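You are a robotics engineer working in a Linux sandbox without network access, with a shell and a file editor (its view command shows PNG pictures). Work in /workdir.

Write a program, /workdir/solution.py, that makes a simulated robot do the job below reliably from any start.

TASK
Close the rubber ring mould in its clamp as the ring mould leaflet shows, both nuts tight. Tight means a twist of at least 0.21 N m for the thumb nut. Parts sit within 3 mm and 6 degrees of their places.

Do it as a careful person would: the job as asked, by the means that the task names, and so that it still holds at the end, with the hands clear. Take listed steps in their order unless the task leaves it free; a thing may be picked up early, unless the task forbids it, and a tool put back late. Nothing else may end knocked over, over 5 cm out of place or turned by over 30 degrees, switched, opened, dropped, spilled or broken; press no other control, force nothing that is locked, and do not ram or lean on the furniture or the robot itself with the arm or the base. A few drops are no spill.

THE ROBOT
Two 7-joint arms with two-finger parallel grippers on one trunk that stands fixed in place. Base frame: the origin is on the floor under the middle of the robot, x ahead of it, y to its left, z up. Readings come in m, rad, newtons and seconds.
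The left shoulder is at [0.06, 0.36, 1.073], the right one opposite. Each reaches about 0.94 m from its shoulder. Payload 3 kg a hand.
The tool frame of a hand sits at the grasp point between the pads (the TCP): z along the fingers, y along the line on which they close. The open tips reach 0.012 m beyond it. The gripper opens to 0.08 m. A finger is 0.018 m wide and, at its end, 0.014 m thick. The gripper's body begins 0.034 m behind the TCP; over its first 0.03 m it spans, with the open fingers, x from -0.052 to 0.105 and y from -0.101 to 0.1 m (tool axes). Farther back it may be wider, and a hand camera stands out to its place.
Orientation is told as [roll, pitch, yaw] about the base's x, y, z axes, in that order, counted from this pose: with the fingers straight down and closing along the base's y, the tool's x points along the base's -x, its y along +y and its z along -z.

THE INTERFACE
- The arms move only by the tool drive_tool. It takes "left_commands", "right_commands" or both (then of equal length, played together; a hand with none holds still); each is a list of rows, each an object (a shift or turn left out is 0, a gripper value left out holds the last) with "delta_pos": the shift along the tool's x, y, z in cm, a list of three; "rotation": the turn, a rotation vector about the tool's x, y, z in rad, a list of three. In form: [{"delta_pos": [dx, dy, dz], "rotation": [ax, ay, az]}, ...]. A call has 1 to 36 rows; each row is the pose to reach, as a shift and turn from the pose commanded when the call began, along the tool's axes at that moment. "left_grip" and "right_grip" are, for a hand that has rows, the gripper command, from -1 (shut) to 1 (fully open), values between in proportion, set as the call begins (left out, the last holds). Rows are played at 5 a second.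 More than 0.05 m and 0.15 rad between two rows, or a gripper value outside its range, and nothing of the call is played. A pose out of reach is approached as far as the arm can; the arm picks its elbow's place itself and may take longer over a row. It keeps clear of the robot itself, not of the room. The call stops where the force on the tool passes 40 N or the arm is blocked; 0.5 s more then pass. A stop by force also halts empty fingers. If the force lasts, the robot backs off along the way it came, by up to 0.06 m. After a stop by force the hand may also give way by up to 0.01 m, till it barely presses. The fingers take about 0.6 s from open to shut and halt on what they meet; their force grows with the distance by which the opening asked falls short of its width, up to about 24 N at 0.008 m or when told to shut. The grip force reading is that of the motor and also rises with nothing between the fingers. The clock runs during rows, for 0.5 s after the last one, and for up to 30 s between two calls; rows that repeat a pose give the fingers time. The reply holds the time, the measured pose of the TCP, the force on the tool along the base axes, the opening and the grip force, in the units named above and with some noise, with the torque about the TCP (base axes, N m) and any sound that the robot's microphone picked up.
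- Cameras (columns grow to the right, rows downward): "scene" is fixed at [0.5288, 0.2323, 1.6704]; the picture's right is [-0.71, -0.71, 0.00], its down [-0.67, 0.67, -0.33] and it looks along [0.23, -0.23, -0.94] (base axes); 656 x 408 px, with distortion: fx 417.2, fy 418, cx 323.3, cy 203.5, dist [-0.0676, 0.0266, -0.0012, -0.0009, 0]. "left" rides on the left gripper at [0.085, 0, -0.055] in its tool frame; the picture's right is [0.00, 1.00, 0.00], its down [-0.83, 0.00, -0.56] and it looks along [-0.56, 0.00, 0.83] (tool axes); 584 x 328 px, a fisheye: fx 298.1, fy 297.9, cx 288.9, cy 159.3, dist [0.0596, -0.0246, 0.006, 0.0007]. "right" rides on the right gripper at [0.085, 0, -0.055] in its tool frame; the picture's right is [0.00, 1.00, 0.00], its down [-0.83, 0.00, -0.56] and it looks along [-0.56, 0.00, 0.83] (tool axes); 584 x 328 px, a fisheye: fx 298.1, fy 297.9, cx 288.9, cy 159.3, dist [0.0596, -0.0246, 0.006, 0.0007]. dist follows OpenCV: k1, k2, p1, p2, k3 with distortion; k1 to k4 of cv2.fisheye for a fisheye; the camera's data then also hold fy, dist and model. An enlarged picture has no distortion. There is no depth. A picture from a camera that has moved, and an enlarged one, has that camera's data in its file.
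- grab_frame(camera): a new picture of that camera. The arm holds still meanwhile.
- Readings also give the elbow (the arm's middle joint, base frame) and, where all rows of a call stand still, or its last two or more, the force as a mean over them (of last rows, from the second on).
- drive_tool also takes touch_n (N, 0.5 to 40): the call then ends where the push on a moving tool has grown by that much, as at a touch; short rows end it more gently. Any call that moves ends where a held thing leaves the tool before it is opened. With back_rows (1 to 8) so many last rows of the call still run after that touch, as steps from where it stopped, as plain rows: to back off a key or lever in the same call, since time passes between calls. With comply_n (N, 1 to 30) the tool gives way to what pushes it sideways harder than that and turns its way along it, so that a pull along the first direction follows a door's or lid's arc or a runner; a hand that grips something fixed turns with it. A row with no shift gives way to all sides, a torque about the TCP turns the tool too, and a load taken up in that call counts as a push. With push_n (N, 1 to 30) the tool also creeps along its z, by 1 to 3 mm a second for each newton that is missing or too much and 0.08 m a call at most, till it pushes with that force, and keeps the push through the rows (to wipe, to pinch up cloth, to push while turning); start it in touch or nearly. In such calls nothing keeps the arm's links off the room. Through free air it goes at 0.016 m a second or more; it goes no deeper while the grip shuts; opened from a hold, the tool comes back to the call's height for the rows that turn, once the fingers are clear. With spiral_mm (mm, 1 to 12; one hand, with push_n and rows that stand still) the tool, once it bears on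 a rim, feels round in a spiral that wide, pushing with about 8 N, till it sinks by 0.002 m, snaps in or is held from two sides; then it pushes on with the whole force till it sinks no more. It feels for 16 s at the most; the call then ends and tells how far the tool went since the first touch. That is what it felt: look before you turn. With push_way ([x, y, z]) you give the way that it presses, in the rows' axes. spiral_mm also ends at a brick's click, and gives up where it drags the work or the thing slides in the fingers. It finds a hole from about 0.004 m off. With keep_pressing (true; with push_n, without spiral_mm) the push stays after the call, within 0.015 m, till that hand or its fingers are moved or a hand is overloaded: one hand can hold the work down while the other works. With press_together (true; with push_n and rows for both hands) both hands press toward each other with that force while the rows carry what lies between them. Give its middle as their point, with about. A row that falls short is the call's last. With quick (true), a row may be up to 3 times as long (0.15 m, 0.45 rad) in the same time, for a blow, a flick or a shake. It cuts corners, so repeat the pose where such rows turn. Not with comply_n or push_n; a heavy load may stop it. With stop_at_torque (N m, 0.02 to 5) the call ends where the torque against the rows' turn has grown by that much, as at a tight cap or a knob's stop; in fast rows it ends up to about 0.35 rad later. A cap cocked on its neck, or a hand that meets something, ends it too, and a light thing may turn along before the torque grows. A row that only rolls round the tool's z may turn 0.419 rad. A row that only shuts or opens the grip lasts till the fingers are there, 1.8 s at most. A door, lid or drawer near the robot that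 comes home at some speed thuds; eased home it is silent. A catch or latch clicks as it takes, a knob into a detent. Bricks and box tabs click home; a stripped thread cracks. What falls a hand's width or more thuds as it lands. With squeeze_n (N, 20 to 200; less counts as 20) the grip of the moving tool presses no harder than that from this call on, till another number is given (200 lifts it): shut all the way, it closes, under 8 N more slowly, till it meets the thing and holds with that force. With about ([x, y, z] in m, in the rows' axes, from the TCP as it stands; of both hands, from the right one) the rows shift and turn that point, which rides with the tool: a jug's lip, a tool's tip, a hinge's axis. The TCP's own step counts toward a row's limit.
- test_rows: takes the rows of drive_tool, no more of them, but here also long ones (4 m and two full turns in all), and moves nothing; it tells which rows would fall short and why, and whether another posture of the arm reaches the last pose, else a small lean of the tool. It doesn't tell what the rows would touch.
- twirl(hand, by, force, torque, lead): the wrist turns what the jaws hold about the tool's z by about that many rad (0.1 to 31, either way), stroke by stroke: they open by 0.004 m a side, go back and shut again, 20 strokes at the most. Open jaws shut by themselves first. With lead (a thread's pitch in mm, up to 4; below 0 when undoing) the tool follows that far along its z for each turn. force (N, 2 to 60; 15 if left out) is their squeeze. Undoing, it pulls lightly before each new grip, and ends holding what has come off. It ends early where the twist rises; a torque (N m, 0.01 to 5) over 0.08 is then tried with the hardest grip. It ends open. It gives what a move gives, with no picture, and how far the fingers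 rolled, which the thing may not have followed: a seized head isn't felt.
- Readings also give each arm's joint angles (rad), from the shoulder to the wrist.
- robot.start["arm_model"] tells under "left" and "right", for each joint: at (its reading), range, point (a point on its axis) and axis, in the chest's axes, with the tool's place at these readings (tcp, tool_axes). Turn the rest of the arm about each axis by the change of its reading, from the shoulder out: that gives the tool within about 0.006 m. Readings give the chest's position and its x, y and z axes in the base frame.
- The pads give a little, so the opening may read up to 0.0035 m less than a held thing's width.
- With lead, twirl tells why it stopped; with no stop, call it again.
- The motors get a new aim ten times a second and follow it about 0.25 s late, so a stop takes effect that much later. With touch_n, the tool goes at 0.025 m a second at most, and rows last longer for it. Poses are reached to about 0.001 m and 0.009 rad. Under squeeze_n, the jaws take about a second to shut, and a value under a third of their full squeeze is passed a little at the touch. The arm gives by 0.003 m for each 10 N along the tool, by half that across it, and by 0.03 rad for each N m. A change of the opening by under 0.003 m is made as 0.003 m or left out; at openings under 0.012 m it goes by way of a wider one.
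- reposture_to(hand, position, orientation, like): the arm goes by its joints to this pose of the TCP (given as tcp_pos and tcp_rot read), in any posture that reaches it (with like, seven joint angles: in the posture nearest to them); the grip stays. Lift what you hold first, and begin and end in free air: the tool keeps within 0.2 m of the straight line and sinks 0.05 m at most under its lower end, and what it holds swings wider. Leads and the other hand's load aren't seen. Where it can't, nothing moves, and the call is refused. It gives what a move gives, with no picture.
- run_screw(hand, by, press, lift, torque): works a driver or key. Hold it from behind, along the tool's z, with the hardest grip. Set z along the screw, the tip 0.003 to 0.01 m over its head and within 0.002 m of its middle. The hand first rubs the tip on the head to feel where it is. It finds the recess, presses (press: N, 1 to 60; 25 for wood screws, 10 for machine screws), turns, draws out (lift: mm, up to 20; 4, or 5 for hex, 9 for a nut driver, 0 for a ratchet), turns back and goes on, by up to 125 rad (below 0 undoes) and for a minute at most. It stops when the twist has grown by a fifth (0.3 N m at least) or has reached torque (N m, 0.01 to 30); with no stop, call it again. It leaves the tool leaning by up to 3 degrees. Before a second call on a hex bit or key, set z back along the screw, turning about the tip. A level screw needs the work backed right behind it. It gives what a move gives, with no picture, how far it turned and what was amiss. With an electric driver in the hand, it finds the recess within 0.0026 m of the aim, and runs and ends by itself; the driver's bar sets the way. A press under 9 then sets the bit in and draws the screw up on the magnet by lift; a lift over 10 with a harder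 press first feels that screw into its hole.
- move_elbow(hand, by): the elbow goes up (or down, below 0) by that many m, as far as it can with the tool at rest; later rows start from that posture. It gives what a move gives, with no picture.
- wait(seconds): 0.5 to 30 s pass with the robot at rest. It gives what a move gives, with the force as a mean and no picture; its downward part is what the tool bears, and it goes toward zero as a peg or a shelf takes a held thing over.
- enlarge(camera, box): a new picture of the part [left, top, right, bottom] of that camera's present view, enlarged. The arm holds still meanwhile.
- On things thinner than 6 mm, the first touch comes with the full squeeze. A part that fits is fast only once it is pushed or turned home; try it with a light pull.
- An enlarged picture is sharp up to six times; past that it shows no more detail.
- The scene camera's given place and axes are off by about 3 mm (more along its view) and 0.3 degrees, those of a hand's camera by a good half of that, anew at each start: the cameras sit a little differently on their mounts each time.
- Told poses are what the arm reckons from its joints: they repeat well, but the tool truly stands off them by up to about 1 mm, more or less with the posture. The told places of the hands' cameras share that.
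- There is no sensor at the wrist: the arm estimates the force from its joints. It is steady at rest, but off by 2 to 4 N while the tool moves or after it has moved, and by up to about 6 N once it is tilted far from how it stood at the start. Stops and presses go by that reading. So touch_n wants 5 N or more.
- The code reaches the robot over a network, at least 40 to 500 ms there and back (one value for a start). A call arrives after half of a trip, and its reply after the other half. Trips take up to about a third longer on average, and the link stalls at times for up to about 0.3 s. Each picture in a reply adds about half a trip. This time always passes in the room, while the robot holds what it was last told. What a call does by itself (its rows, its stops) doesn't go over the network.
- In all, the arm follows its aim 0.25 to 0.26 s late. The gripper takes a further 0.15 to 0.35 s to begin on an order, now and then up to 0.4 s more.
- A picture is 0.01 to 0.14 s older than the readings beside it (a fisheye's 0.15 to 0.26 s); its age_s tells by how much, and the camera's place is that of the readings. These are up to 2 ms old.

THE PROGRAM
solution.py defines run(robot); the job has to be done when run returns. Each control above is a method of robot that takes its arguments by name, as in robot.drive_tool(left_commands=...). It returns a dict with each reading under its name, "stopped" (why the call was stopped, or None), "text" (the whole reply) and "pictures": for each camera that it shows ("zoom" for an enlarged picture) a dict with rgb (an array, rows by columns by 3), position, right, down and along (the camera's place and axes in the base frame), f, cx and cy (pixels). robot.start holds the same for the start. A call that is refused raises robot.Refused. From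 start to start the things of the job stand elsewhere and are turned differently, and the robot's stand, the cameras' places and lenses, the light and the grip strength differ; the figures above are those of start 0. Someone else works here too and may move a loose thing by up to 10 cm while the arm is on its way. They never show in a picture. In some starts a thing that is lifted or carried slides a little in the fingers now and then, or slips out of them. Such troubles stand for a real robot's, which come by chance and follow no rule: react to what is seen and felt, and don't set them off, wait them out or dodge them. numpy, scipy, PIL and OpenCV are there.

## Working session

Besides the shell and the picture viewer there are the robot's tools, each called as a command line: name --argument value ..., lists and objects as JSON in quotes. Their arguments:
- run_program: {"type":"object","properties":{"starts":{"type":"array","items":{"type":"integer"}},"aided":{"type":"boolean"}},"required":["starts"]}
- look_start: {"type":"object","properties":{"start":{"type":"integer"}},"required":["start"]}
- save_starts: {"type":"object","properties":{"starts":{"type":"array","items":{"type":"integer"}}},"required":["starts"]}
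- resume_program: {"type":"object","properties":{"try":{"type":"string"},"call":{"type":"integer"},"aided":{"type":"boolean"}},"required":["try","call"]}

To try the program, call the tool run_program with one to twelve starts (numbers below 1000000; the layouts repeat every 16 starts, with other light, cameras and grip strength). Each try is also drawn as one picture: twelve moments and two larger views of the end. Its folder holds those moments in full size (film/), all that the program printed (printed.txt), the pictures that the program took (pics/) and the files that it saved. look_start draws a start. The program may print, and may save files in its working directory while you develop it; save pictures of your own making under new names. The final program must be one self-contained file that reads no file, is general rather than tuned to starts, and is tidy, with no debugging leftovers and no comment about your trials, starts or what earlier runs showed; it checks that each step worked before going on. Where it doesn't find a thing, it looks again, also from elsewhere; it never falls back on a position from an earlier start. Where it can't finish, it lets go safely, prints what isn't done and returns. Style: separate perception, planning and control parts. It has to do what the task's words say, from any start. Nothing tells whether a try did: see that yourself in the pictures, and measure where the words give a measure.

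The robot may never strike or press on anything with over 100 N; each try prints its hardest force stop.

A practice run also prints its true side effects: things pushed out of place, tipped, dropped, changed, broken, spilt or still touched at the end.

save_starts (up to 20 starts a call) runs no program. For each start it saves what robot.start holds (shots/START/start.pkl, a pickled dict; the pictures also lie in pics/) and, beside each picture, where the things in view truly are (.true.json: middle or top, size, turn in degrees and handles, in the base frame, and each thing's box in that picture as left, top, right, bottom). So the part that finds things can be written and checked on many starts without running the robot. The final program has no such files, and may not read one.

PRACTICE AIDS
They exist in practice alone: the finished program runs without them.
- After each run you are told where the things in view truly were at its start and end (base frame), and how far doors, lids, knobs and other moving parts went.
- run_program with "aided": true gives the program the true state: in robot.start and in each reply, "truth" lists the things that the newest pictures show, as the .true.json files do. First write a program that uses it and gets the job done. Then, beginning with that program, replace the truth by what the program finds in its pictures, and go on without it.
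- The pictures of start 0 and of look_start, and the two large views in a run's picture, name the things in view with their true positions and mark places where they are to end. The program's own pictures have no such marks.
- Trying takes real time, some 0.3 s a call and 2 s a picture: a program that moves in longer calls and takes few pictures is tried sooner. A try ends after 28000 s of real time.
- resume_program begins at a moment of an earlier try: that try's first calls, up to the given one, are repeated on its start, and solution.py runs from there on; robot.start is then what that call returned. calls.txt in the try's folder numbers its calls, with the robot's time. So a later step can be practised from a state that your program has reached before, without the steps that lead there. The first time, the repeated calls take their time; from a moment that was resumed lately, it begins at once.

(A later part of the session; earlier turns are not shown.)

```bash
cd /workdir && ls && wc -l src/*.py && cat src/47_plan.py
```

```text
__pycache__
build.sh
bushlog.py
chaos.py
dev_collect.py
dev_hook.py
dev_survey.py
dims.py
dims2.py
dl.py
ed.py
ev.sh
exp.sh
explib.py
fv.py
grid.py
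lg.sh
mont.py
mv.sh
nt.sh
pics
pk.sh
resume.py
runs
shots
solution.py
src
start0
surv.py
sv.py
v
    23 src/00_head.py
   185 src/10_geometry.py
   151 src/20_shapes.py
   247 src/30_fit.py
   200 src/35_find.py
    75 src/36_astray.py
   275 src/38_scene.py
    79 src/45_arm.py
   449 src/47_plan.py
    51 src/48_views.py
   183 src/50_hand.py
   458 src/60_job.py
  2376 total
FINGER_GAP = 4 * MM
HOVER = 45 * MM
TIP_HEIGHTS = {CLAMP: 13.5 * MM, YELLOW: 6 * MM, PINK: 2.5 * MM, PLATE: 2 * MM, STOUT: 10 * MM, SLIM: 10 * MM,
               NUT: 4 * MM, BUSH: 21 * MM}
GRIP_OFFSETS = {CLAMP: (9 * MM,), YELLOW: (0.0, 6 * MM, -6 * MM), PINK: (0.0, 6 * MM, -6 * MM), PLATE: (0.0, 6 * MM, -6 * MM)}
TILTS = (0.0, -0.2, 0.2, -0.35, 0.35, -0.5, -0.65)
TIPPING_TILTS = ((-0.87, 0.51), (0.51, -0.87))
RIGHT_ANGLE_TILTS = ((0.51, 0.51 - np.pi / 2),)
STEADY_TILTS = tuple(zip(TILTS, TILTS))
DRAG_HEIGHTS = (2 * MM, BASE_TOP + 2 * MM, RIB_TOP + 2 * MM)


@lru_cache
def hand_skin(opening):
    """Points on the hand in the tool's frame; all but the fingers are drawn a little too large."""
    fingers = [solid.skin(5 * MM) for solid in hand_solids(opening) if all(solid is not part for part in HAND_BODY)]
    return np.concatenate(fingers + [solid.grown(3 * MM).skin(9 * MM) for solid in HAND_BODY + [HAND_CAMERA]])


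class Terrain:
    """The height of all that stands on the table, widened by a tight, a fair and a wide margin."""

    def __init__(self, scene, without=()):
        heights = np.zeros(Grid.SHAPE, np.float32)
        skins = [transform(pose, solid.skin(1.0)) for solids, pose in scene.bodies(without) for solid in solids]
        for skin in sorted(skins, key=lambda points: points[:, 2].max()):
            Grid.paint(heights, skin, float(skin[:, 2].max() - scene.table))
        self.heights, self.table = np.maximum(heights, scene.clutter), scene.table
        self.room = Grid.depth_inside((self.heights == 0) & scene.bare)
        sunk = np.where(self.heights > 0, self.heights, np.float32(-3 * MM))
        self.levels = [cv2.dilate(sunk, cv2.getStructuringElement(cv2.MORPH_ELLIPSE, (size, size))) for size in (3, 7, 13)]

    def clearances(self, points):
        cells = Grid.cells(points)
        return np.array([(points[:, 2] - level[cells]).min() for level in self.levels]) - self.table

    def engulfs(self, points):
        return bool((points[..., 2] < self.table + self.heights[Grid.cells(points)]).any())

    def room_around(self, shape, pose):
        """How wide a strip of bare table would lie around the part at this pose."""
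        return float(self.room[Grid.cells(transform(pose, shape.footprint))].min())


def pose_cost(reach, terrain, tool, skin):
    """Low for an upright pose well within reach and clear of everything, infinite for one that cannot be taken."""
    slack, roll_slack, lean = reach.slack(tool), reach.roll_slack(tool), np.pi - lean_of(tool)
    if slack < 0 or roll_slack < 0 or (lean > 0.7 and reach.bend(tool) < 0.45):
        return np.inf
    touching = terrain.clearances(transform(tool, skin)) < 0.5 * MM
    if touching[0]:
        return np.inf
    strain = 10 * max(0.0, 0.05 - slack) + 200 * max(0.0, 0.012 - slack) + 0.5 * max(0.0, 1 - roll_slack)
    return 1.5 * touching[1] + 0.5 * touching[2] + strain + lean


def route(reach, terrain, start, roll, goal, skin, step):
    """Poses that rise as far as needed, cross over all things, and come down on the goal."""
    for level in np.arange(min(start[2, 3], goal[2, 3]), terrain.table + 0.36, 10 * MM):
        first, last = (raised(pose, max(0.0, level - pose[2, 3])) for pose in (start, goal))
        if all(terrain.clearances(transform(pose, skin))[2] > 10 * MM for pose in [first] + reach.path(first, roll, last, 12 * MM, 0.1)):
            corners = [start, first, last, goal]
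            return [pose for a, b in zip(corners, corners[1:]) if not np.allclose(a, b) for pose in reach.path(a, roll, b, step)]
    return reach.path(start, roll, goal, step)


def sweep(start, end):
    """Flat poses, in small steps, along which a thing slides from start to end."""
    shift, turn = end[:3, 3] - start[:3, 3], wrapped(yaw_of(end) - yaw_of(start))
    count = int(max(np.linalg.norm(shift) / (4 * MM), abs(turn) / 0.05)) + 1
    return [shifted(start, share * shift) @ flat_pose(yaw=share * turn) for share in np.linspace(0, 1, count + 1)[1:]]


@dataclass
class Place:
    """Where a part is to go: a pose on a host, or on the table. It may first catch as high as entry above it.

    A loose part settles under its own weight; a push fit may be let go as high as push_fit, and is then pressed in from above.
    """

    offset: np.ndarray
    host: Thing = None
    entry: float = 0.0
    loose: bool = False
    push_fit: float = 0.0

    @property
    def pose(self):
        return self.offset if self.host is None else self.host.pose @ self.offset


@dataclass
class Move:
    """One pick and place, or a slide along the table; grip is the tool's pose in the part's frame."""

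    side: str
    thing: Thing
    grip: np.ndarray
    place: Place
    cost: float
    slides: bool = False

    @property
    def shape(self):
        return as_gripped(self.thing.shape, self.grip)

    @property
    def tools(self):
        return [self.thing.pose @ self.grip, self.place.pose @ self.grip]


@dataclass
class Drag:
    """The fingertips are set down behind a thing, at the tool pose start, and draw it along the table by shift."""

    side: str
    thing: Thing
    start: np.ndarray
    opening: float
    shift: np.ndarray
    cost: float

    @property
    def tools(self):
        return [self.start]


@dataclass
class Turn:
    """A part's turn in the job as foreseen: its place, what will stand around then, and the move that does it."""

    thing: Thing
    place: Place
    terrain: Terrain
    move: Move


def assembly_steps(scene):
    """The parts and their places, in the leaflet's order."""
    sunk = HALF_HEIGHT - BORE_DEPTH
    return [(scene.yellow, Place(flat_pose(z=BASE_TOP), scene.clamp, RIB_TOP - BASE_TOP)),
            (scene.stout, Place(flat_pose(*STOUT_BORE, sunk), scene.yellow, BORE_DEPTH)),
            (scene.slim, Place(flat_pose(*SLIM_BORE, sunk), scene.yellow, BORE_DEPTH)),
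            (scene.pink, Place(flat_pose(z=HALF_HEIGHT), scene.yellow, STOUT.height - BORE_DEPTH)),
            (scene.plate, Place(flat_pose(z=PLATE_TOP - PLATE_HEIGHT), scene.clamp, STUD_TOP - PLATE_TOP + PLATE_HEIGHT, loose=True)),
            *[(nut, Place(flat_pose(*stud, THREAD_START), scene.clamp, STUD_TOP - THREAD_START)) for nut, stud in zip(scene.nuts, STUDS)],
            (scene.bush, Place(flat_pose(*SPRUE, HALF_HEIGHT + PLATE_HEIGHT - STEM_LENGTH), scene.pink, STEM_LENGTH, push_fit=9 * MM))]


def tool_height(tips, tilt):
    """How high the TCP is when the lowest corner of the tilted fingers is at the height tips."""
    return tips + FINGER_TIP * np.cos(tilt) + 9.5 * MM * abs(np.sin(tilt))


def grip_pose(shape, yaw, tilt=0.0, offset=0.0):
    return flat_pose(yaw=yaw) @ make_pose((-offset, 0, tool_height(TIP_HEIGHTS[shape], tilt)), tool_axes(0.0, tilt))


def pressing_pose(axes, point):
    """The tool pose with these axes at which the lowest part of the shut fingertips lies on the point."""
    lowest = np.array([9 * MM * np.clip(-10 * axes[2, 0], -1, 1), 0.0, FINGER_TIP])
    return make_pose(point - axes @ lowest, axes)


def as_gripped(shape, grip):
    """The shape with the width that it has between the fingers: a toppled part may be taken by its ends."""
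    span = np.ptp(corners_of((shape.solids, inverse(grip)))[:, 1])
    return replace(shape, width=span, soft=False) if span > shape.width + 2 * MM and shape is not CLAMP else shape


def opening_for(shape):
    return min(shape.width + 2 * FINGER_GAP, FULL_OPENING)


def grip_yaws(shape):
    if shape.is_round:
        return ALL_YAWS
    return ALL_YAWS[1::2] if shape is NUT else (0.0, np.pi)


class Planner:
    """Chooses hands, grips, free spots and viewpoints."""

    def __init__(self, scene, reaches):
        self.scene, self.reaches = scene, reaches
        self.failures = []

    def note_failure(self, side, tools):
        """Remember tool poses at which something went wrong, so that other ways are preferred."""
        self.failures += [(side, tool) for tool in tools]

    def cost(self, side, terrain, tool, opening):
        failed = sum(other == side and is_near(tool, pose, 5 * MM, 0.15) for other, pose in self.failures)
        return pose_cost(self.reaches[side], terrain, tool, hand_skin(opening)) + 0.6 * failed

    def grip_costs(self, side, terrain, shape, pose, yaws, tilt, offset):
        costs = {yaw: self.cost(side, terrain, pose @ grip_pose(shape, yaw, tilt, offset), opening_for(shape)) for yaw in yaws}
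        return {yaw: cost for yaw, cost in costs.items() if np.isfinite(cost)}

    def move_to(self, thing, place, terrain):
        """The best single pick and place that takes the thing there, or None."""
        shape = thing.shape
        any_turn = shape.period < np.pi
        tilts = TILTS[:1] if shape is NUT and place.host else TILTS
        best = None
        for tilt, offset, side in itertools.product(tilts, GRIP_OFFSETS.get(shape, (0.0,)), self.reaches):
            base = (6 if any_turn else 12) * abs(tilt) + 50 * abs(offset)
            if best and base >= best.cost:
                continue
            picks = self.grip_costs(side, terrain, shape, thing.pose, grip_yaws(shape), tilt, offset)
            puts = picks and self.grip_costs(side, terrain, shape, place.pose, ALL_YAWS if any_turn else (0.0, np.pi), tilt, offset)
            for (pick_yaw, pick_cost), (put_yaw, put_cost) in itertools.product(picks.items(), puts.items()):
                if any_turn or abs(wrapped(put_yaw - pick_yaw, shape.period)) < 0.01:
                    turn = abs(wrapped(yaw_of(place.pose) + put_yaw - yaw_of(thing.pose) - pick_yaw))
                    cost = base + pick_cost + put_cost + 0.1 * turn
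                    if best is None or cost < best.cost:
                        turned = replace(place, offset=place.offset @ flat_pose(yaw=put_yaw - pick_yaw))
                        best = Move(side, thing, grip_pose(shape, pick_yaw, tilt, offset), turned, cost)
        return best

    def foresee(self):
        """Play the rest of the job through; returns each remaining part's turn."""
        turns = []
        with self.scene.supposing():
            for thing, place in assembly_steps(self.scene):
                if thing not in self.scene.mounted:
                    terrain = Terrain(self.scene, [thing])
                    fixed = replace(place, host=Thing(place.host.shape, place.host.pose))
                    turns.append(Turn(thing, fixed, terrain, self.move_to(thing, place, terrain) if thing.stands else None))
                    thing.pose = place.pose
                    self.scene.mounted.append(thing)
        return turns

    def onward_cost(self, turn, pose):
        move = self.move_to(Thing(turn.thing.shape, pose), turn.place, turn.terrain)
        return move.cost if move else np.inf

    def free_spots(self, thing, terrain, turns, wanted):
        """Wanted poses on bare table, the nearest and roomiest first and no two alike, with their costs."""
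        spots = []
        for shift in itertools.product(np.arange(-0.3, 0.301, 0.015), repeat=2):
            position = np.append(thing.position[:2] + shift, self.scene.table)
            if terrain.room[Grid.cells(position)] > thing.shape.width / 2 + 12 * MM:
                for turn in turns:
                    pose = flat_pose(*position, yaw_of(thing.pose) + turn)
                    room = terrain.room_around(thing.shape, pose)
                    if room > 12 * MM:
                        spots.append((15 * np.hypot(*shift) + 0.5 * abs(turn) + 50 * max(0.0, 0.03 - room), turn, pose))
        given = []
        for cost, turn, pose in sorted(spots, key=lambda spot: spot[0]):
            if all(turn != other or np.linalg.norm(pose[:3, 3] - near) > 0.025 for other, near in given) and wanted(pose):
                given.append((turn, pose[:3, 3]))
                yield cost, pose

    def best_spot_move(self, thing, turns, wanted, cost_after):
        """The best of the first few moves of the thing to a free spot that let the job go on, or None."""
        terrain = Terrain(self.scene, self.scene.carried_with(thing))
        moves = []
        if self.move_to(thing, Place(thing.pose), terrain):
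            for cost, pose in itertools.islice(self.free_spots(thing, terrain, turns, wanted), 300):
                move = self.move_to(thing, Place(pose), terrain)
                if move and np.isfinite(total := cost + move.cost + cost_after(move)):
                    moves.append(replace(move, cost=total))
                if len(moves) == 14:
                    break
        return min(moves, key=lambda move: move.cost, default=None)

    def upright_slacks(self, position):
        tool = make_pose(position + UP * 16 * MM, FINGERS_DOWN)
        return np.array([reach.slack(tool) for reach in self.reaches.values()])

    def move_aside(self, turn):
        """A move to a free spot from which the part can go straight to its place in its turn, or None."""
        able = self.upright_slacks(turn.place.pose[:3, 3]) > 0
        turns = (0.0,) if turn.thing.shape.period < np.pi else np.arange(-3, 5) * np.pi / 4
        return self.best_spot_move(turn.thing, turns, lambda pose: (self.upright_slacks(pose[:3, 3])[able] > 0.02).any(),
                                   lambda move: self.onward_cost(turn, move.place.pose))

    def drag_clear(self, turn):
        """A drag that brings a flat part out to where it can be gripped, and off whatever it leans on; or None."""
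        thing, table, drags = turn.thing, self.scene.table, []
        terrain = Terrain(self.scene, [thing])
        skin, core = (transform(thing.pose, thing.shape.padded(margin)[0].skin(4 * MM)) for margin in (0.0, -3 * MM))
        flat = flat_pose(*skin.mean(0)[:2], table, yaw_of(thing.pose))
        for quarter, distance in itertools.product(range(4), np.arange(20, 200, 10) * MM):
            frame = flat @ flat_pose(yaw=quarter * np.pi / 2)
            local, shift = transform(inverse(frame), skin), -distance * frame[:3, 0]
            stages = np.linspace(0, 1.1, int(distance / (8 * MM)) + 1)[:, None] * shift
            if terrain.room_around(thing.shape, shifted(flat, shift)) < 6 * MM or terrain.engulfs(core + stages[:, None]):
                continue
            onward, (behind, across, _) = self.onward_cost(turn, shifted(flat, shift)), local.max(0)
            opening, rear_top = float(np.clip(2 * across - 21 * MM, 0.0, 0.06)), local[local[:, 0] > behind - 5 * MM, 2].max()
            for side, yaw, tilt in itertools.product(self.reaches, (0.0, np.pi), TILTS[:5] if np.isfinite(onward) else ()):
                for tips in (height for height in DRAG_HEIGHTS if height < rear_top - 4 * MM):
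                    start = frame @ make_pose((behind + FINGER_GAP + 9.5 * MM, 0, tool_height(tips, tilt)), tool_axes(yaw, tilt))
                    if np.isfinite(self.cost(side, terrain, start, opening)):
                        cost = max(self.cost(side, terrain, shifted(start, stage), opening) for stage in stages)
                        drags.append(Drag(side, thing, start, opening, shift, onward + cost + 2 * abs(tilt) + 20 * (distance + tips)))
        return min((drag for drag in drags if np.isfinite(drag.cost)), key=lambda drag: drag.cost, default=None)

    def toppled_grips(self, thing, terrain, tilts):
        """Grips on a toppled part, the best first: (cost, side, grip, later tilt).

        It is taken near the end that is to come up or, if it is only to be carried, also by both its ends.
        """
        shape, axis, corners = thing.shape, thing.pose[:3, 2], corners_of((thing.shape.solids, thing.pose))
        middle, lying = transform(thing.pose, UP * shape.height / 2), abs(axis[2]) < 0.5
        floor, top = corners[:, 2].min() + lying * abs(axis[2]) * shape.height / 2, corners[:, 2].max()
        holds, grips = [], []
        for heading in heading_of(axis) + np.pi * np.arange(1 + shape.reversible) if lying else yaw_of(thing.pose) + np.array(grip_yaws(shape)):
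            ahead = rotation(UP * heading)[:, 0]
            holds.append((heading, middle + ahead * (((corners - middle) @ ahead).max() - 4.5 * MM)))
        if lying and shape.is_round and tilts is STEADY_TILTS:
            holds.append((heading_of(axis) + np.pi / 2, middle))
        for (heading, spot), side, (tilt, later), turn in itertools.product(holds, self.reaches, tilts, (0.0, np.pi)):
            tool = make_pose((*spot[:2], max(floor + tool_height(2 * MM, tilt), top - 20 * MM)), tool_axes(heading + turn, tilt))
            grip = inverse(thing.pose) @ tool
            opening = opening_for(as_gripped(shape, grip))
            if (tilt == later or (tilt > later) == (turn > 0)) and opening - as_gripped(shape, grip).width > FINGER_GAP:
                grips.append((self.cost(side, terrain, tool, opening), side, grip, later))
        return sorted((grip for grip in grips if np.isfinite(grip[0])), key=lambda grip: grip[0])

    def toppled_moves(self, thing, terrain, tilts):
        """Moves of a toppled part to roomy spots, with the tool going from the first of two tilts to the second."""
        grips = self.toppled_grips(thing, terrain, tilts)[:3]
        spots = self.free_spots(thing, terrain, (0.0,), lambda pose: terrain.room_around(thing.shape, pose) > 25 * MM
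                                and self.upright_slacks(pose[:3, 3]).max() > 0.05) if grips else ()
        for (spot_cost, spot), (grip_cost, side, grip, tilt) in itertools.product(itertools.islice(spots, 40), grips):
            for yaw in ALL_YAWS:
                tool = make_pose(spot[:3, 3], tool_axes(yaw, tilt))
                sunk = self.scene.table - corners_of((thing.shape.solids, tool @ inverse(grip)))[:, 2].min()
                tool = raised(tool, max(sunk, tool_height(1.5 * MM, tilt)))
                cost = 0.3 * spot_cost + grip_cost + self.cost(side, terrain, tool, opening_for(as_gripped(thing.shape, grip)))
                cost += 25 * max(0.0, 0.17 - np.linalg.norm(spot[:2, 3] - self.scene.clamp.position[:2]))
                if np.isfinite(cost):
                    yield Move(side, thing, grip, Place(tool @ inverse(grip)), cost)

    def righting_move(self, thing):
        """A move that tips a toppled part a quarter turn towards upright, or brings it to where that can be done."""
        terrain = Terrain(self.scene, [thing])
        onto_narrow_foot = thing.shape is BUSH if abs(thing.pose[2, 2]) < 0.5 else thing.shape.soft
        tilts = RIGHT_ANGLE_TILTS if onto_narrow_foot else TIPPING_TILTS
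        moves = list(self.toppled_moves(thing, terrain, tilts))
        if not moves:
            onward = ((move, self.toppled_grips(Thing(thing.shape, move.place.pose), terrain, tilts))
                      for move in self.toppled_moves(thing, terrain, STEADY_TILTS))
            moves = list(itertools.islice((replace(move, cost=move.cost + grips[0][0]) for move, grips in onward if grips), 60))
        return min(moves, key=lambda move: move.cost, default=None)

    def stands_in_another(self, thing):
        return any(other.pose is not None and other.shape.width > thing.shape.width and other.covers(thing.position, 0.0)
                   for other in self.scene.loose)

    def studs_workable(self, pose, margin):
        """Whether an upright tool reaches both studs and can turn right round on them."""
        sweep = np.concatenate([transform(grip_pose(NUT, yaw), hand_skin(0.04))[::3] for yaw in ALL_YAWS])
        seats = [transform(pose, (*stud, PLATE_TOP)) for stud in STUDS]
        return (all(self.upright_slacks(seat).max() > margin for seat in seats)
                and all((sweep[:, 2] + PLATE_TOP - self.scene.clutter[Grid.cells(sweep + seat)]).min() > 3 * margin for seat in seats))

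    def nut_grip(self, nut, favoured):
        """The hand and its upright pose for turning a nut on its stud."""
        terrain, pose = Terrain(self.scene, [nut]), flat_pose(*nut.position, yaw_of(nut.pose))
        inward = heading_of(self.scene.clamp.position - nut.position) - yaw_of(pose)
        options = [(cost + 0.3 * (side != favoured) + 0.2 * abs(wrapped(yaw - inward)), side, yaw) for side in self.reaches
                   for yaw, cost in self.grip_costs(side, terrain, NUT, pose, grip_yaws(NUT), 0.0, 0.0).items()]
        if not options:
            raise Trouble("a nut is out of reach")
        _, side, yaw = min(options)
        return side, pose @ grip_pose(NUT, yaw)

    def job_cost(self, clamp_move):
        with self.scene.supposing():
            self.scene.move_stack(clamp_move.place.pose)
            return sum(min(turn.move.cost, 8.0) if turn.move else 8.0 for turn in self.foresee())

    def best_clamp_move(self, cost_after):
        """The clamp is heavy for the fingers: it is slid if there is a free way, with little turning, and only otherwise lifted."""
        clamp, terrain = self.scene.clamp, Terrain(self.scene, self.scene.stack)

        def has_free_way(end):
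            return all(terrain.room_around(CLAMP, pose) > 3 * MM for pose in sweep(clamp.pose, end))

        def sliding_cost(move):
            tools = (pose @ move.grip for pose in sweep(clamp.pose, move.place.pose))
            free = has_free_way(move.place.pose) and all(np.isfinite(self.cost(move.side, terrain, tool, CLAMP.width)) for tool in tools)
            return cost_after(move) + 8 * abs(wrapped(yaw_of(move.place.pose) - yaw_of(clamp.pose))) if free else np.inf

        for margin in (16 * MM, 10 * MM):
            slides = [self.best_spot_move(clamp, {turn, -turn}, lambda pose: self.studs_workable(pose, margin) and has_free_way(pose), sliding_cost)
                      for turn in (0.0, 0.45, 0.9, 1.35)]
            if any(slides):
                return replace(min(filter(None, slides), key=lambda move: move.cost), slides=True)
        return self.best_spot_move(clamp, np.arange(-3, 4) * 0.45, lambda pose: self.studs_workable(pose, 13 * MM), cost_after)

    def clamp_out_of_way(self, thing):
        """A move of the clamp that lets a hand get at a part beside it, or None."""
        def pick_cost(terrain):
            if thing.stands:
                return move.cost if (move := self.move_to(thing, Place(thing.pose), terrain)) else np.inf
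            return grips[0][0] if (grips := self.toppled_grips(thing, terrain, STEADY_TILTS)) else np.inf

        def cost_after(move):
            with self.scene.supposing():
                self.scene.move_stack(move.place.pose)
                return 2 * pick_cost(Terrain(self.scene, [thing]))

        hemmed_in = np.isinf(pick_cost(Terrain(self.scene, [thing]))) and np.isfinite(pick_cost(Terrain(self.scene, [thing, *self.scene.stack])))
        return self.best_clamp_move(cost_after) if hemmed_in and not self.scene.clamp.covers(thing.position, 0.0) else None

    def clamp_move(self):
        """A move of the clamp to where its nuts can be turned; None if it stands so already."""
        if self.studs_workable(self.scene.clamp.pose, 7 * MM):
            return None
        move = self.best_clamp_move(self.job_cost)
        if move is None and not self.studs_workable(self.scene.clamp.pose, 0.0):
            raise Trouble("there is no spot at which the clamp's nuts can be turned")
        return move

    def next_move(self):
        """What to do next: make room for a part that could not be taken in its turn, or else mount the next one."""
        turns = self.foresee()
        for turn in turns:
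            if turn.thing.stands and (turn.move is None or self.stands_in_another(turn.thing)):
                move = self.move_aside(turn) or (self.drag_clear(turn) if turn.thing.shape.period >= np.pi else None)
                if move:
                    return move
        thing = turns[0].thing
        if thing.pose is None:
            raise Trouble(f"the {thing.name} was not found")
        move = turns[0].move if thing.stands else self.drag_clear(turns[0]) if thing.shape is PLATE else self.righting_move(thing)
        move = move or self.clamp_out_of_way(thing)
        if move is None:
            raise Trouble(f"the {thing.name} cannot be brought to its place")
        return move

    def bare_spot(self):
        """A hand, and its pose with the fingertips on bare table near the clamp."""
        terrain = Terrain(self.scene)
        spots = [Grid.place(cell) for cell in 10 * np.argwhere(terrain.room[::10, ::10] > 30 * MM)]
        spots = sorted(spots, key=lambda spot: np.linalg.norm(spot - self.scene.clamp.position[:2]))[:150]
        tools = [flat_pose(*spot, self.scene.table + FINGER_TIP) @ make_pose(axes=FINGERS_DOWN) for spot in spots]
        options = [(self.cost(side, terrain, tool, 0.02) + 0.005 * rank, side, rank) for rank, tool in enumerate(tools) for side in self.reaches]
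        cost, side, rank = min(options, default=(np.inf, None, None))
        if not np.isfinite(cost):
            raise Trouble("no bare spot of the table is within reach")
        return side, tools[rank]
```

```bash
cd /workdir && cat src/60_job.py
```

```text
class Job:
    """Carries the steps out, looking before and checking after each."""

    TROUBLES_ALLOWED, MOVES_ALLOWED = 14, 24
    STAND_OFF, SAFE_HEIGHT = 5 * MM, STUD_TOP + 15 * MM
    SEATED, FULLY_SEATED, NUT_PLAY, FIRM_PUSH = 2.8 * MM, 1.2 * MM, 0.7 * MM, 30.0
    RUNNING_TORQUE, SNUG_TORQUE, LEAST_TORQUE, FULL_TORQUE = 0.08, 0.2, 0.32, 0.45
    REST_POSTURE = (-0.41, -0.5, 0.0, 2.5, 0.0, 1.1, -0.41)
    SIDE_STEPS = ((0, 0), (0.9, 0), (-0.9, 0), (0, 1.3), (0, -1.3), (1.8, 0), (-1.8, 0))

    def __init__(self, robot):
        self.hands = {side: Hand(robot, side) for side in ("right", "left")}
        self.scene = Scene()
        self.planner = Planner(self.scene, {side: hand.reach for side, hand in self.hands.items()})
        self.working_side = self.picked_at = None
        self.calibrated = self.label_known = self.nuts_tight = False

    def terrain(self):
        return Terrain(self.scene)

    def park(self, hand):
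        shoulder = hand.reach.shoulder
        rest = make_pose(shoulder + (0.32, 0.14 * np.sign(shoulder[1]), 0.0), FINGERS_DOWN)
        if hand.is_at(rest, 0.02):
            return
        try:
            self.fly(hand, rest)
        except FellShort:
            hand.rise(rest[2, 3] - hand.pose[2, 3])
        if hand.pose[2, 3] > rest[2, 3] - 0.12:
            hand.straighten(rest, self.REST_POSTURE)
        if not hand.is_at(rest, 0.02):
            raise FellShort(f"the {hand.side} arm does not get out of the way")

    def fly(self, hand, goal):
        if self.scene.clutter is None:
            hand.follow(hand.path_to(goal, 0.042), grip=1.0)
        else:
            hand.travel(goal, self.terrain(), FULL_OPENING)

    def take_hand(self, side):
        for other in self.hands.values():
            if other.side != side:
                self.park(other)
        self.working_side = side
        return self.hands[side]

    # ---- looking ----

    def look_from(self, side, tools, points=None):
        hand, views = self.take_hand(side), []
        for tool in tools:
            self.fly(hand, tool)
            views.append(hand.look(points))
        return views

    def survey(self):
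        """Look the table over with both hands, and again from elsewhere if something is not found."""
        views = []
        for hand in self.hands.values():
            if self.working_side:
                self.park(hand)
        for round_number in range(len(Viewpoints.SURVEY_ROUNDS)):
            for side, hand in self.hands.items():
                views += self.look_from(side, hand.viewpoints.survey(round_number, hand.reach.shoulder[2] + 0.097))
            missing = self.scene.survey(views)
            if not missing:
                return
        if self.scene.clamp in missing:
            raise Lost("the clamp was not found")

    def touch_table(self):
        """Feel how high the table is."""
        side, tool = self.planner.bare_spot()
        hand = self.take_hand(side)
        hand.travel(raised(tool, 24 * MM), self.terrain(), 0.02)
        touched = hand.feel_down(hand.pose, 48 * MM)
        self.scene.set_table(hand.pose[2, 3] - FINGER_TIP)
        hand.rise(HOVER)
        if not touched:
            raise Lost("the table is not as high as it looked")

    def calibrate(self, hand):
        """Find how the camera sits on the hand from views all round one part."""
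        scene, terrain = self.scene, self.terrain()
        rounds = {thing: hand.viewpoints.all_round(thing.position, 0.19, terrain) for thing in (scene.pink, scene.yellow, scene.plate)
                  if thing in scene.loose and thing.stands}
        thing = max(rounds, key=lambda thing: len(rounds[thing]) + 2 * min(hand.reach.slack(thing.pose @ grip_pose(PINK, 0)), 0.15), default=None)
        if thing is None or len(rounds[thing]) < 3:
            return
        hand.mount_error = np.eye(4)
        views = self.look_from(hand.side, rounds[thing], corners_of((thing.shape.solids, thing.pose)))
        others = scene.bodies_near(thing.position, [thing])
        resting = flat_pose(*thing.position[:2], scene.table, yaw_of(thing.pose))
        fits = [fit_mount(views, thing.shape, resting @ flat_pose(yaw=turn), others) for turn in look_alike_turns(thing.shape)]
        error, pose, support = max(fits, key=lambda fit: fit[2])
        if support < CLEAR_SUPPORT or np.linalg.norm(error[:3, 3]) > 7 * MM:
            raise Lost(f"the views of the {thing.name} do not agree")
        hand.mount_error = error
        thing.pose = flat_pose(*pose[:2, 3], scene.table, yaw_of(pose))

    def calibrate_cameras(self):
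        self.touch_table()
        for hand in sorted(self.hands.values(), key=lambda hand: hand.side != self.working_side):
            self.calibrate(hand)
        self.calibrated = True

    def bring_camera(self, target, normal=None):
        """Take the better placed camera to look at the target from the side of the normal; returns its hand, or None."""
        terrain = self.terrain()
        tools = {side: tool for side, hand in self.hands.items() if (tool := hand.viewpoints.facing(target, normal, terrain)) is not None}
        if not tools:
            return None
        side = max(tools, key=lambda side: self.hands[side].reach.slack(tools[side]) + 0.05 * (side == self.working_side))
        hand = self.take_hand(side)
        self.fly(hand, tools[side])
        return hand

    def look_at_stack(self, hand):
        view = hand.look(corners_of(*[(thing.shape.solids, thing.pose) for thing in self.scene.stack]))
        if not self.scene.update_stack(view):
            raise Lost("the clamp is not where it was")
        return view

    def look_for_brass(self, spot, suspect):
        """Look closely at a spot of the table; returns whether a brass part was found there."""
        hand = self.bring_camera(spot)
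        surroundings = corners_of(([block(0.11, 0.11, 0.0, BUSH.height)], flat_pose(*spot[:2], self.scene.table)))
        return hand is not None and self.scene.identify(hand.look(surroundings), spot, suspect)

    def search_for(self, part):
        """Look from all sides at each spot where the part may be, until it is found."""
        for spot in self.scene.likely_spots(part):
            terrain = self.terrain()
            rounds = {side: hand.viewpoints.all_round(spot, 0.24, terrain) for side, hand in self.hands.items()}
            side = max(rounds, key=lambda side: len(rounds[side]) - np.linalg.norm(spot - self.hands[side].reach.shoulder))
            if len(rounds[side]) > 1 and self.scene.find_astray(part, self.look_from(side, rounds[side]), spot):
                return

    def look_closer(self):
        """Look where the survey cannot tell: in the place of the next part, at toppled brass, and for parts gone astray."""
        scene = self.scene
        thing, place = next((step for step in assembly_steps(scene) if step[0] not in scene.mounted), (None, None))
        if thing and self.label_known and (hand := self.bring_camera(place.pose[:3, 3])):
            sighted = thing.pose
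            if not scene.find_in_place(thing, place, self.look_at_stack(hand), self.SEATED):
                thing.pose = sighted
        for spot in next((scene.leads[part.shape] for part in scene.missing if part.shape.is_round), ()):
            for suspect in [part for part in scene.missing if part.shape.is_round][:1]:
                self.look_for_brass(spot, suspect)
        for part in scene.loose:
            if part.pose is None or part.lost_at is not None:
                self.search_for(part)

    def read_label(self):
        """Turn the clamp's frame so that the sprue comes to lie at the side with the label."""
        clamp, shares = self.scene.clamp, {}
        for side in (-1, 1):
            plain = any(share is not None and abs(share - 0.5) > 0.42 for share in shares.values())
            if not plain and (hand := self.bring_camera(transform(clamp.pose, (0, side * 0.03, 6 * MM)), side * clamp.pose[:3, 1])):
                shares[side] = self.scene.label_share(self.look_at_stack(hand), side)
        if all(share is None for share in shares.values()):
            raise Lost("neither long side of the clamp could be seen")
        front, back = (0.55 if shares.get(side) is None else shares[side] for side in (-1, 1))
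        if back > front:
            clamp.pose = clamp.pose @ flat_pose(yaw=np.pi)
        self.label_known = True

    def look_before_touching(self, hand, thing, tool, opening):
        """Hover over the tool pose and find the thing again; returns the tool pose to suit."""
        before, margin = thing.pose, 13 * MM if thing.shape.is_round else 4 * MM
        hand.travel(raised(tool, HOVER + (0.035 if thing is self.scene.clamp else 0.0)), self.terrain(), opening)
        if thing is self.scene.clamp:
            self.look_at_stack(hand)
        elif not self.scene.update_loose(thing, hand.look(corners_of((thing.shape.padded(margin), before)))):
            raise Lost(f"the {thing.name} is not where it was")
        if thing.pose is None or not is_near(thing.pose, before, 10 * MM, 0.3):
            raise Outdated(f"the {thing.name} lies otherwise than was planned for")
        return thing.pose @ inverse(before) @ tool

    # ---- handling ----

    def come_down(self, hand, thing, tool):
        """Lower the fingers beside the thing, feeling for anything in the way."""
        height = max(thing.shape.height - (TIP_HEIGHTS[thing.shape] if thing.stands else 0.0), 6 * MM) + self.STAND_OFF
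        way = unit(tool[2, 1] * tool[:3, 1] - UP)
        if hand.feel_down(shifted(tool, -height * way), height, way=way) and hand.pose[2, 3] - tool[2, 3] > 2 * MM:
            raise Lost(f"the fingers came down on something at the {thing.name}")

    def drag(self, drag):
        hand, thing = self.take_hand(drag.side), drag.thing
        self.come_down(hand, thing, self.look_before_touching(hand, thing, drag.start, drag.opening))
        stroke = drag.shift + FINGER_GAP * unit(drag.shift)
        hand.follow(hand.path_to(shifted(hand.pose, stroke), 6 * MM))
        hand.follow([shifted(hand.pose, -FINGER_GAP * unit(drag.shift))])
        hand.rise(HOVER)
        thing.pose = shifted(thing.pose, drag.shift)
        if lean_of(thing.pose) > 0.05:
            self.search_for(thing)

    def pick(self, hand, move):
        thing = move.thing
        self.come_down(hand, thing, self.look_before_touching(hand, thing, thing.pose @ move.grip, opening_for(move.shape)))
        load_pose = inverse(move.grip)
        load_pose[[0, 2], 3] = (inverse(hand.pose) @ thing.pose)[[0, 2], 3]
        hand.grip(move.shape, load_pose)
        self.scene.held, self.picked_at = thing, hand.pose

    def over(self, hand, place, height):
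        """The tool's pose at which its load is so high above the place."""
        return raised(place.pose, height) @ inverse(hand.load_pose)

    def measure_load(self, hand, place):
        """Measure in one picture how the load sits in the fingers and where its place is."""
        solids = hand.load.padded(4 * MM)
        view = hand.look(corners_of((solids, hand.pose @ hand.load_pose), (solids, place.pose)))
        if not hand.refit_load(view, self.scene.bodies_near(place.pose[:3, 3])):
            raise Trouble(f"the {hand.load.name} has shifted in the fingers")
        if place.host and self.scene.mounted:
            self.scene.update_stack(view, IN_STACK, 2 * MM)

    def line_up(self, hand, place):
        """Bring the load above where it enters its place, with a look at the clamp on the way."""
        hand.rise(15 * MM)
        if place.host:
            terrain = self.terrain()
            hand.travel(hand.viewpoints.of_stack(self.scene, self.over(hand, place, 0.0), terrain, hand.skin, hand.blockers), terrain)
            self.look_at_stack(hand)
        hand.travel(self.over(hand, place, place.entry + 15 * MM), self.terrain())
        if place.host or not hand.load.is_round:
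            self.measure_load(hand, place)

    def gap_left(self, hand, place):
        return hand.load.gap_under(hand.pose @ hand.load_pose, place.pose)

    def is_home(self, hand, place):
        self.measure_load(hand, place)
        return self.gap_left(hand, place) < max(self.SEATED, place.push_fit)

    def pressed_home(self, hand, place, force, **options):
        hand.press(force, **options)
        return self.is_home(hand, place)

    def push_home(self, hand, place):
        """Lower the load into its place; where it catches, feel round for the way in or try a little to the side."""
        height = place.entry + self.STAND_OFF
        for shift in self.SIDE_STEPS:
            aside = replace(place, offset=place.offset @ flat_pose(*np.multiply(shift, MM)))
            hand.feel_down(self.over(hand, aside, height), height + (-1 * MM if place.loose else 4 * MM))
            if place.host is None or (place.loose and self.is_home(hand, place)) or self.pressed_home(hand, place, 12.0):
                return
            if not hand.load.soft and self.pressed_home(hand, place, 14.0, spiral_mm=3):
                return
            if self.gap_left(hand, place) < place.entry - 1.2 * MM and self.pressed_home(hand, place, 22.0, wiggle=hand.load.soft):
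                return
            hand.rise(height + 6 * MM - self.gap_left(hand, place))
        raise Trouble(f"the {hand.load.name} does not go home")

    def press_from_above(self, move, axes):
        """Push a part that stands in its seat fully home with the shut fingertips, drawing its top upright."""
        hand, place = self.take_hand(move.side), move.place
        top, wanted = (transform(pose, UP * move.shape.height) for pose in (move.thing.pose, place.pose))
        tool = pressing_pose(axes, (*top[:2], wanted[2]))
        hand.travel(raised(tool, HOVER), self.terrain(), 0.0)
        hand.feel_down(raised(tool, place.push_fit + 3 * MM), place.push_fit + 16 * MM, self.FIRM_PUSH, 1 * MM)
        hand.press(self.FIRM_PUSH, wiggle=True, shift=(wanted - top) * (1, 1, 0))
        hand.rise(HOVER)

    def seat_firmly(self, move):
        axes = self.hands[move.side].pose[:3, :3]
        for tolerance in (self.FULLY_SEATED, self.FULLY_SEATED, self.SEATED):
            if move.thing not in self.scene.mounted:
                self.press_from_above(move, axes)
                self.check_in_place(move, tolerance)

    def let_go(self, hand, move, pose):
        hand.open_to(opening_for(move.shape))
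        self.scene.put(move.thing, pose)
        self.scene.held = None
        hand.rise(HOVER)

    def slide(self, move):
        """Slide the clamp along the table; it may lag behind the fingers, so all is looked over afterwards."""
        hand, clamp = self.take_hand(move.side), move.thing
        self.pick(hand, move)
        grip, hand.load = inverse(clamp.pose) @ hand.pose, None
        try:
            hand.follow([pose @ grip for pose in sweep(clamp.pose, move.place.pose)])
        finally:
            self.let_go(hand, move, levelled(hand.pose @ inverse(grip)))
        self.take_stock()

    def carry_out(self, move):
        hand, thing, place, stood = self.take_hand(move.side), move.thing, move.place, move.thing.stands
        self.pick(hand, move)
        self.line_up(hand, place)
        self.push_home(hand, place)
        self.let_go(hand, move, place.pose)
        if place.push_fit:
            self.seat_firmly(move)
        elif place.host:
            self.check_in_place(move, self.SEATED)
        elif thing.shape.is_round:
            if not self.look_for_brass(thing.position, thing):
                raise Lost(f"the {thing.name} is not where it was put down")
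        elif not stood:
            self.search_for(thing)

    def check_in_place(self, move, tolerance):
        """Make sure that a part has stayed in its place, if need be from a second viewpoint."""
        hand, thing, place = self.hands[move.side], move.thing, move.place
        if not self.scene.find_in_place(thing, place, self.look_at_stack(hand), tolerance):
            hand = self.bring_camera(place.pose[:3, 3]) or hand
            if not self.scene.find_in_place(thing, place, self.look_at_stack(hand), tolerance):
                raise Lost(f"the {thing.name} has not stayed in its place")

    # ---- the nuts ----

    def look_at_nut(self, nut):
        """Hover over a nut on its stud and measure it; returns the hand that is to turn it."""
        side, tool = self.planner.nut_grip(nut, self.working_side)
        hand = self.take_hand(side)
        hand.travel(raised(tool, HOVER), self.terrain(), NUT.width + 4 * FINGER_GAP)
        if not self.scene.update_nut(nut, self.look_at_stack(hand)):
            self.scene.mounted.remove(nut)
            raise Lost("a nut is not on its stud")
        return hand

    def turn_nut(self, hand, nut, travel, torque):
        """Turn the nut down by the travel at the most; returns whether the twist rose to the torque."""
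        yaw = yaw_of(nut.pose) + np.pi / 12
        yaw += np.round(wrapped(yaw_of(hand.pose @ make_pose(axes=FINGERS_DOWN)) - yaw) / NUT.period) * NUT.period
        self.come_down(hand, nut, flat_pose(*nut.position) @ grip_pose(NUT, yaw))
        height = hand.pose[2, 3]
        rose = hand.twirl(2 * np.pi * travel / THREAD_PITCH, torque)
        nut.pose = raised(nut.pose, min(max(hand.pose[2, 3] - height, -self.scene.play_under(nut)), 0.0))
        hand.rise(HOVER)
        return rose

    def run_down(self, nut):
        """Run the nut down to just above the plate, which it would tip if it bore on it alone; returns the hand over it."""
        for _ in range(4):
            hand = self.look_at_nut(nut)
            if self.scene.play_under(nut) < 2 * self.NUT_PLAY:
                return hand
            self.turn_nut(hand, nut, self.scene.play_under(nut) - self.NUT_PLAY, self.RUNNING_TORQUE)
        raise Trouble("a nut does not run down")

    def tighten(self, nut, torque):
        """Turn the nut until its twist reaches the torque or, where the fingers slip first, one that is still ample."""
        for asked in (torque, *[self.LEAST_TORQUE] * 3):
            hand = self.look_at_nut(nut)
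            if self.turn_nut(hand, nut, max(self.scene.play_under(nut), 0.0) + self.NUT_PLAY, min(asked, torque)):
                return
        raise Trouble("a nut does not come tight")

    def fasten(self):
        """Run both nuts down, then tighten them by turns so that the plate stays level."""
        first, second = self.scene.nuts
        self.run_down(second)
        hand = self.run_down(first)
        self.turn_nut(hand, first, self.scene.play_under(first) + 0.2 * MM, self.RUNNING_TORQUE)
        self.tighten(second, self.SNUG_TORQUE)
        for nut in (first, second) * 2:
            self.tighten(nut, self.FULL_TORQUE)
        self.look_at_nut(first)
        if max(map(self.scene.play_under, self.scene.nuts)) > self.NUT_PLAY:
            raise Trouble("a nut has jammed above the plate")
        self.nuts_tight = True

    # ---- the whole job ----

    def rise_clear(self, hand):
        hand.rise(max(self.scene.table + self.SAFE_HEIGHT + FINGER_TIP - hand.pose[2, 3], 0.0) + (30 * MM if hand.load else 5 * MM))

    def put_back(self, hand):
        """Take the load back to where it was picked up, high enough to pass over anything."""
        self.rise_clear(hand)
        hand.travel(raised(self.picked_at, HOVER + 25 * MM), self.terrain())
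        hand.feel_down(hand.pose, HOVER + 35 * MM)

    def get_clear(self, put_back=True):
        """Put down what is held, and lift the open hands above all things."""
        for hand in self.hands.values():
            if hand.load and put_back:
                self.put_back(hand)
            if hand.load or (self.scene.table and hand.pose[2, 3] < self.scene.table + self.SAFE_HEIGHT + FINGER_TIP):
                hand.open_to(min(hand.opening + 2 * FINGER_GAP, FULL_OPENING))
                self.rise_clear(hand)
        self.scene.held = None

    def take_stock(self):
        self.get_clear()
        self.survey()
        if not self.calibrated:
            self.calibrate_cameras()
        self.look_closer()

    def make_move(self, move):
        tools = move.tools
        try:
            (self.drag if isinstance(move, Drag) else self.slide if move.slides else self.carry_out)(move)
        except Outdated as change:
            print(f"Planning anew: {change}.")
        except Trouble:
            self.planner.note_failure(move.side, tools)
            move.thing.lost_at = self.hands[move.side].pose[:3, 3]
            raise

    def assemble(self):
        for _ in range(self.MOVES_ALLOWED):
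            if all(nut in self.scene.mounted for nut in self.scene.nuts) and not self.nuts_tight:
                self.fasten()
            if not self.left_to_do():
                return
            move = self.planner.clamp_move()
            if move is None and not self.label_known:
                self.read_label()
            self.make_move(move or self.planner.next_move())

    def withdraw(self):
        """Leave the table with empty hands."""
        for _ in range(3):
            with self.surviving():
                self.get_clear()
                for hand in self.hands.values():
                    self.park(hand)
                return
        for hand in self.hands.values():
            if hand.load:
                with self.surviving():
                    hand.feel_down(hand.pose, hand.pose[2, 3] - self.scene.table)
                    self.get_clear(put_back=False)

    @contextmanager
    def surviving(self):
        """Whatever goes wrong inside is reported, and the program goes on so as to get the hands clear."""
        try:
            yield
        except Exception as trouble:
            print(f"Set back: {trouble}.")

    def left_to_do(self):
        steps = [f"the {part.name} is not in its place" for part in self.scene.parts if part not in self.scene.mounted]
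        return steps + ([] if self.nuts_tight else ["the nuts are not tight"])

    def run(self):
        for _ in range(self.TROUBLES_ALLOWED):
            if self.left_to_do():
                with self.surviving():
                    self.take_stock()
                    self.assemble()
        self.withdraw()
        print(f"Not done: {'; '.join(self.left_to_do())}." if self.left_to_do() else "The mould is closed and both nuts are tight.")


def run(robot):
    Job(robot).run()
```

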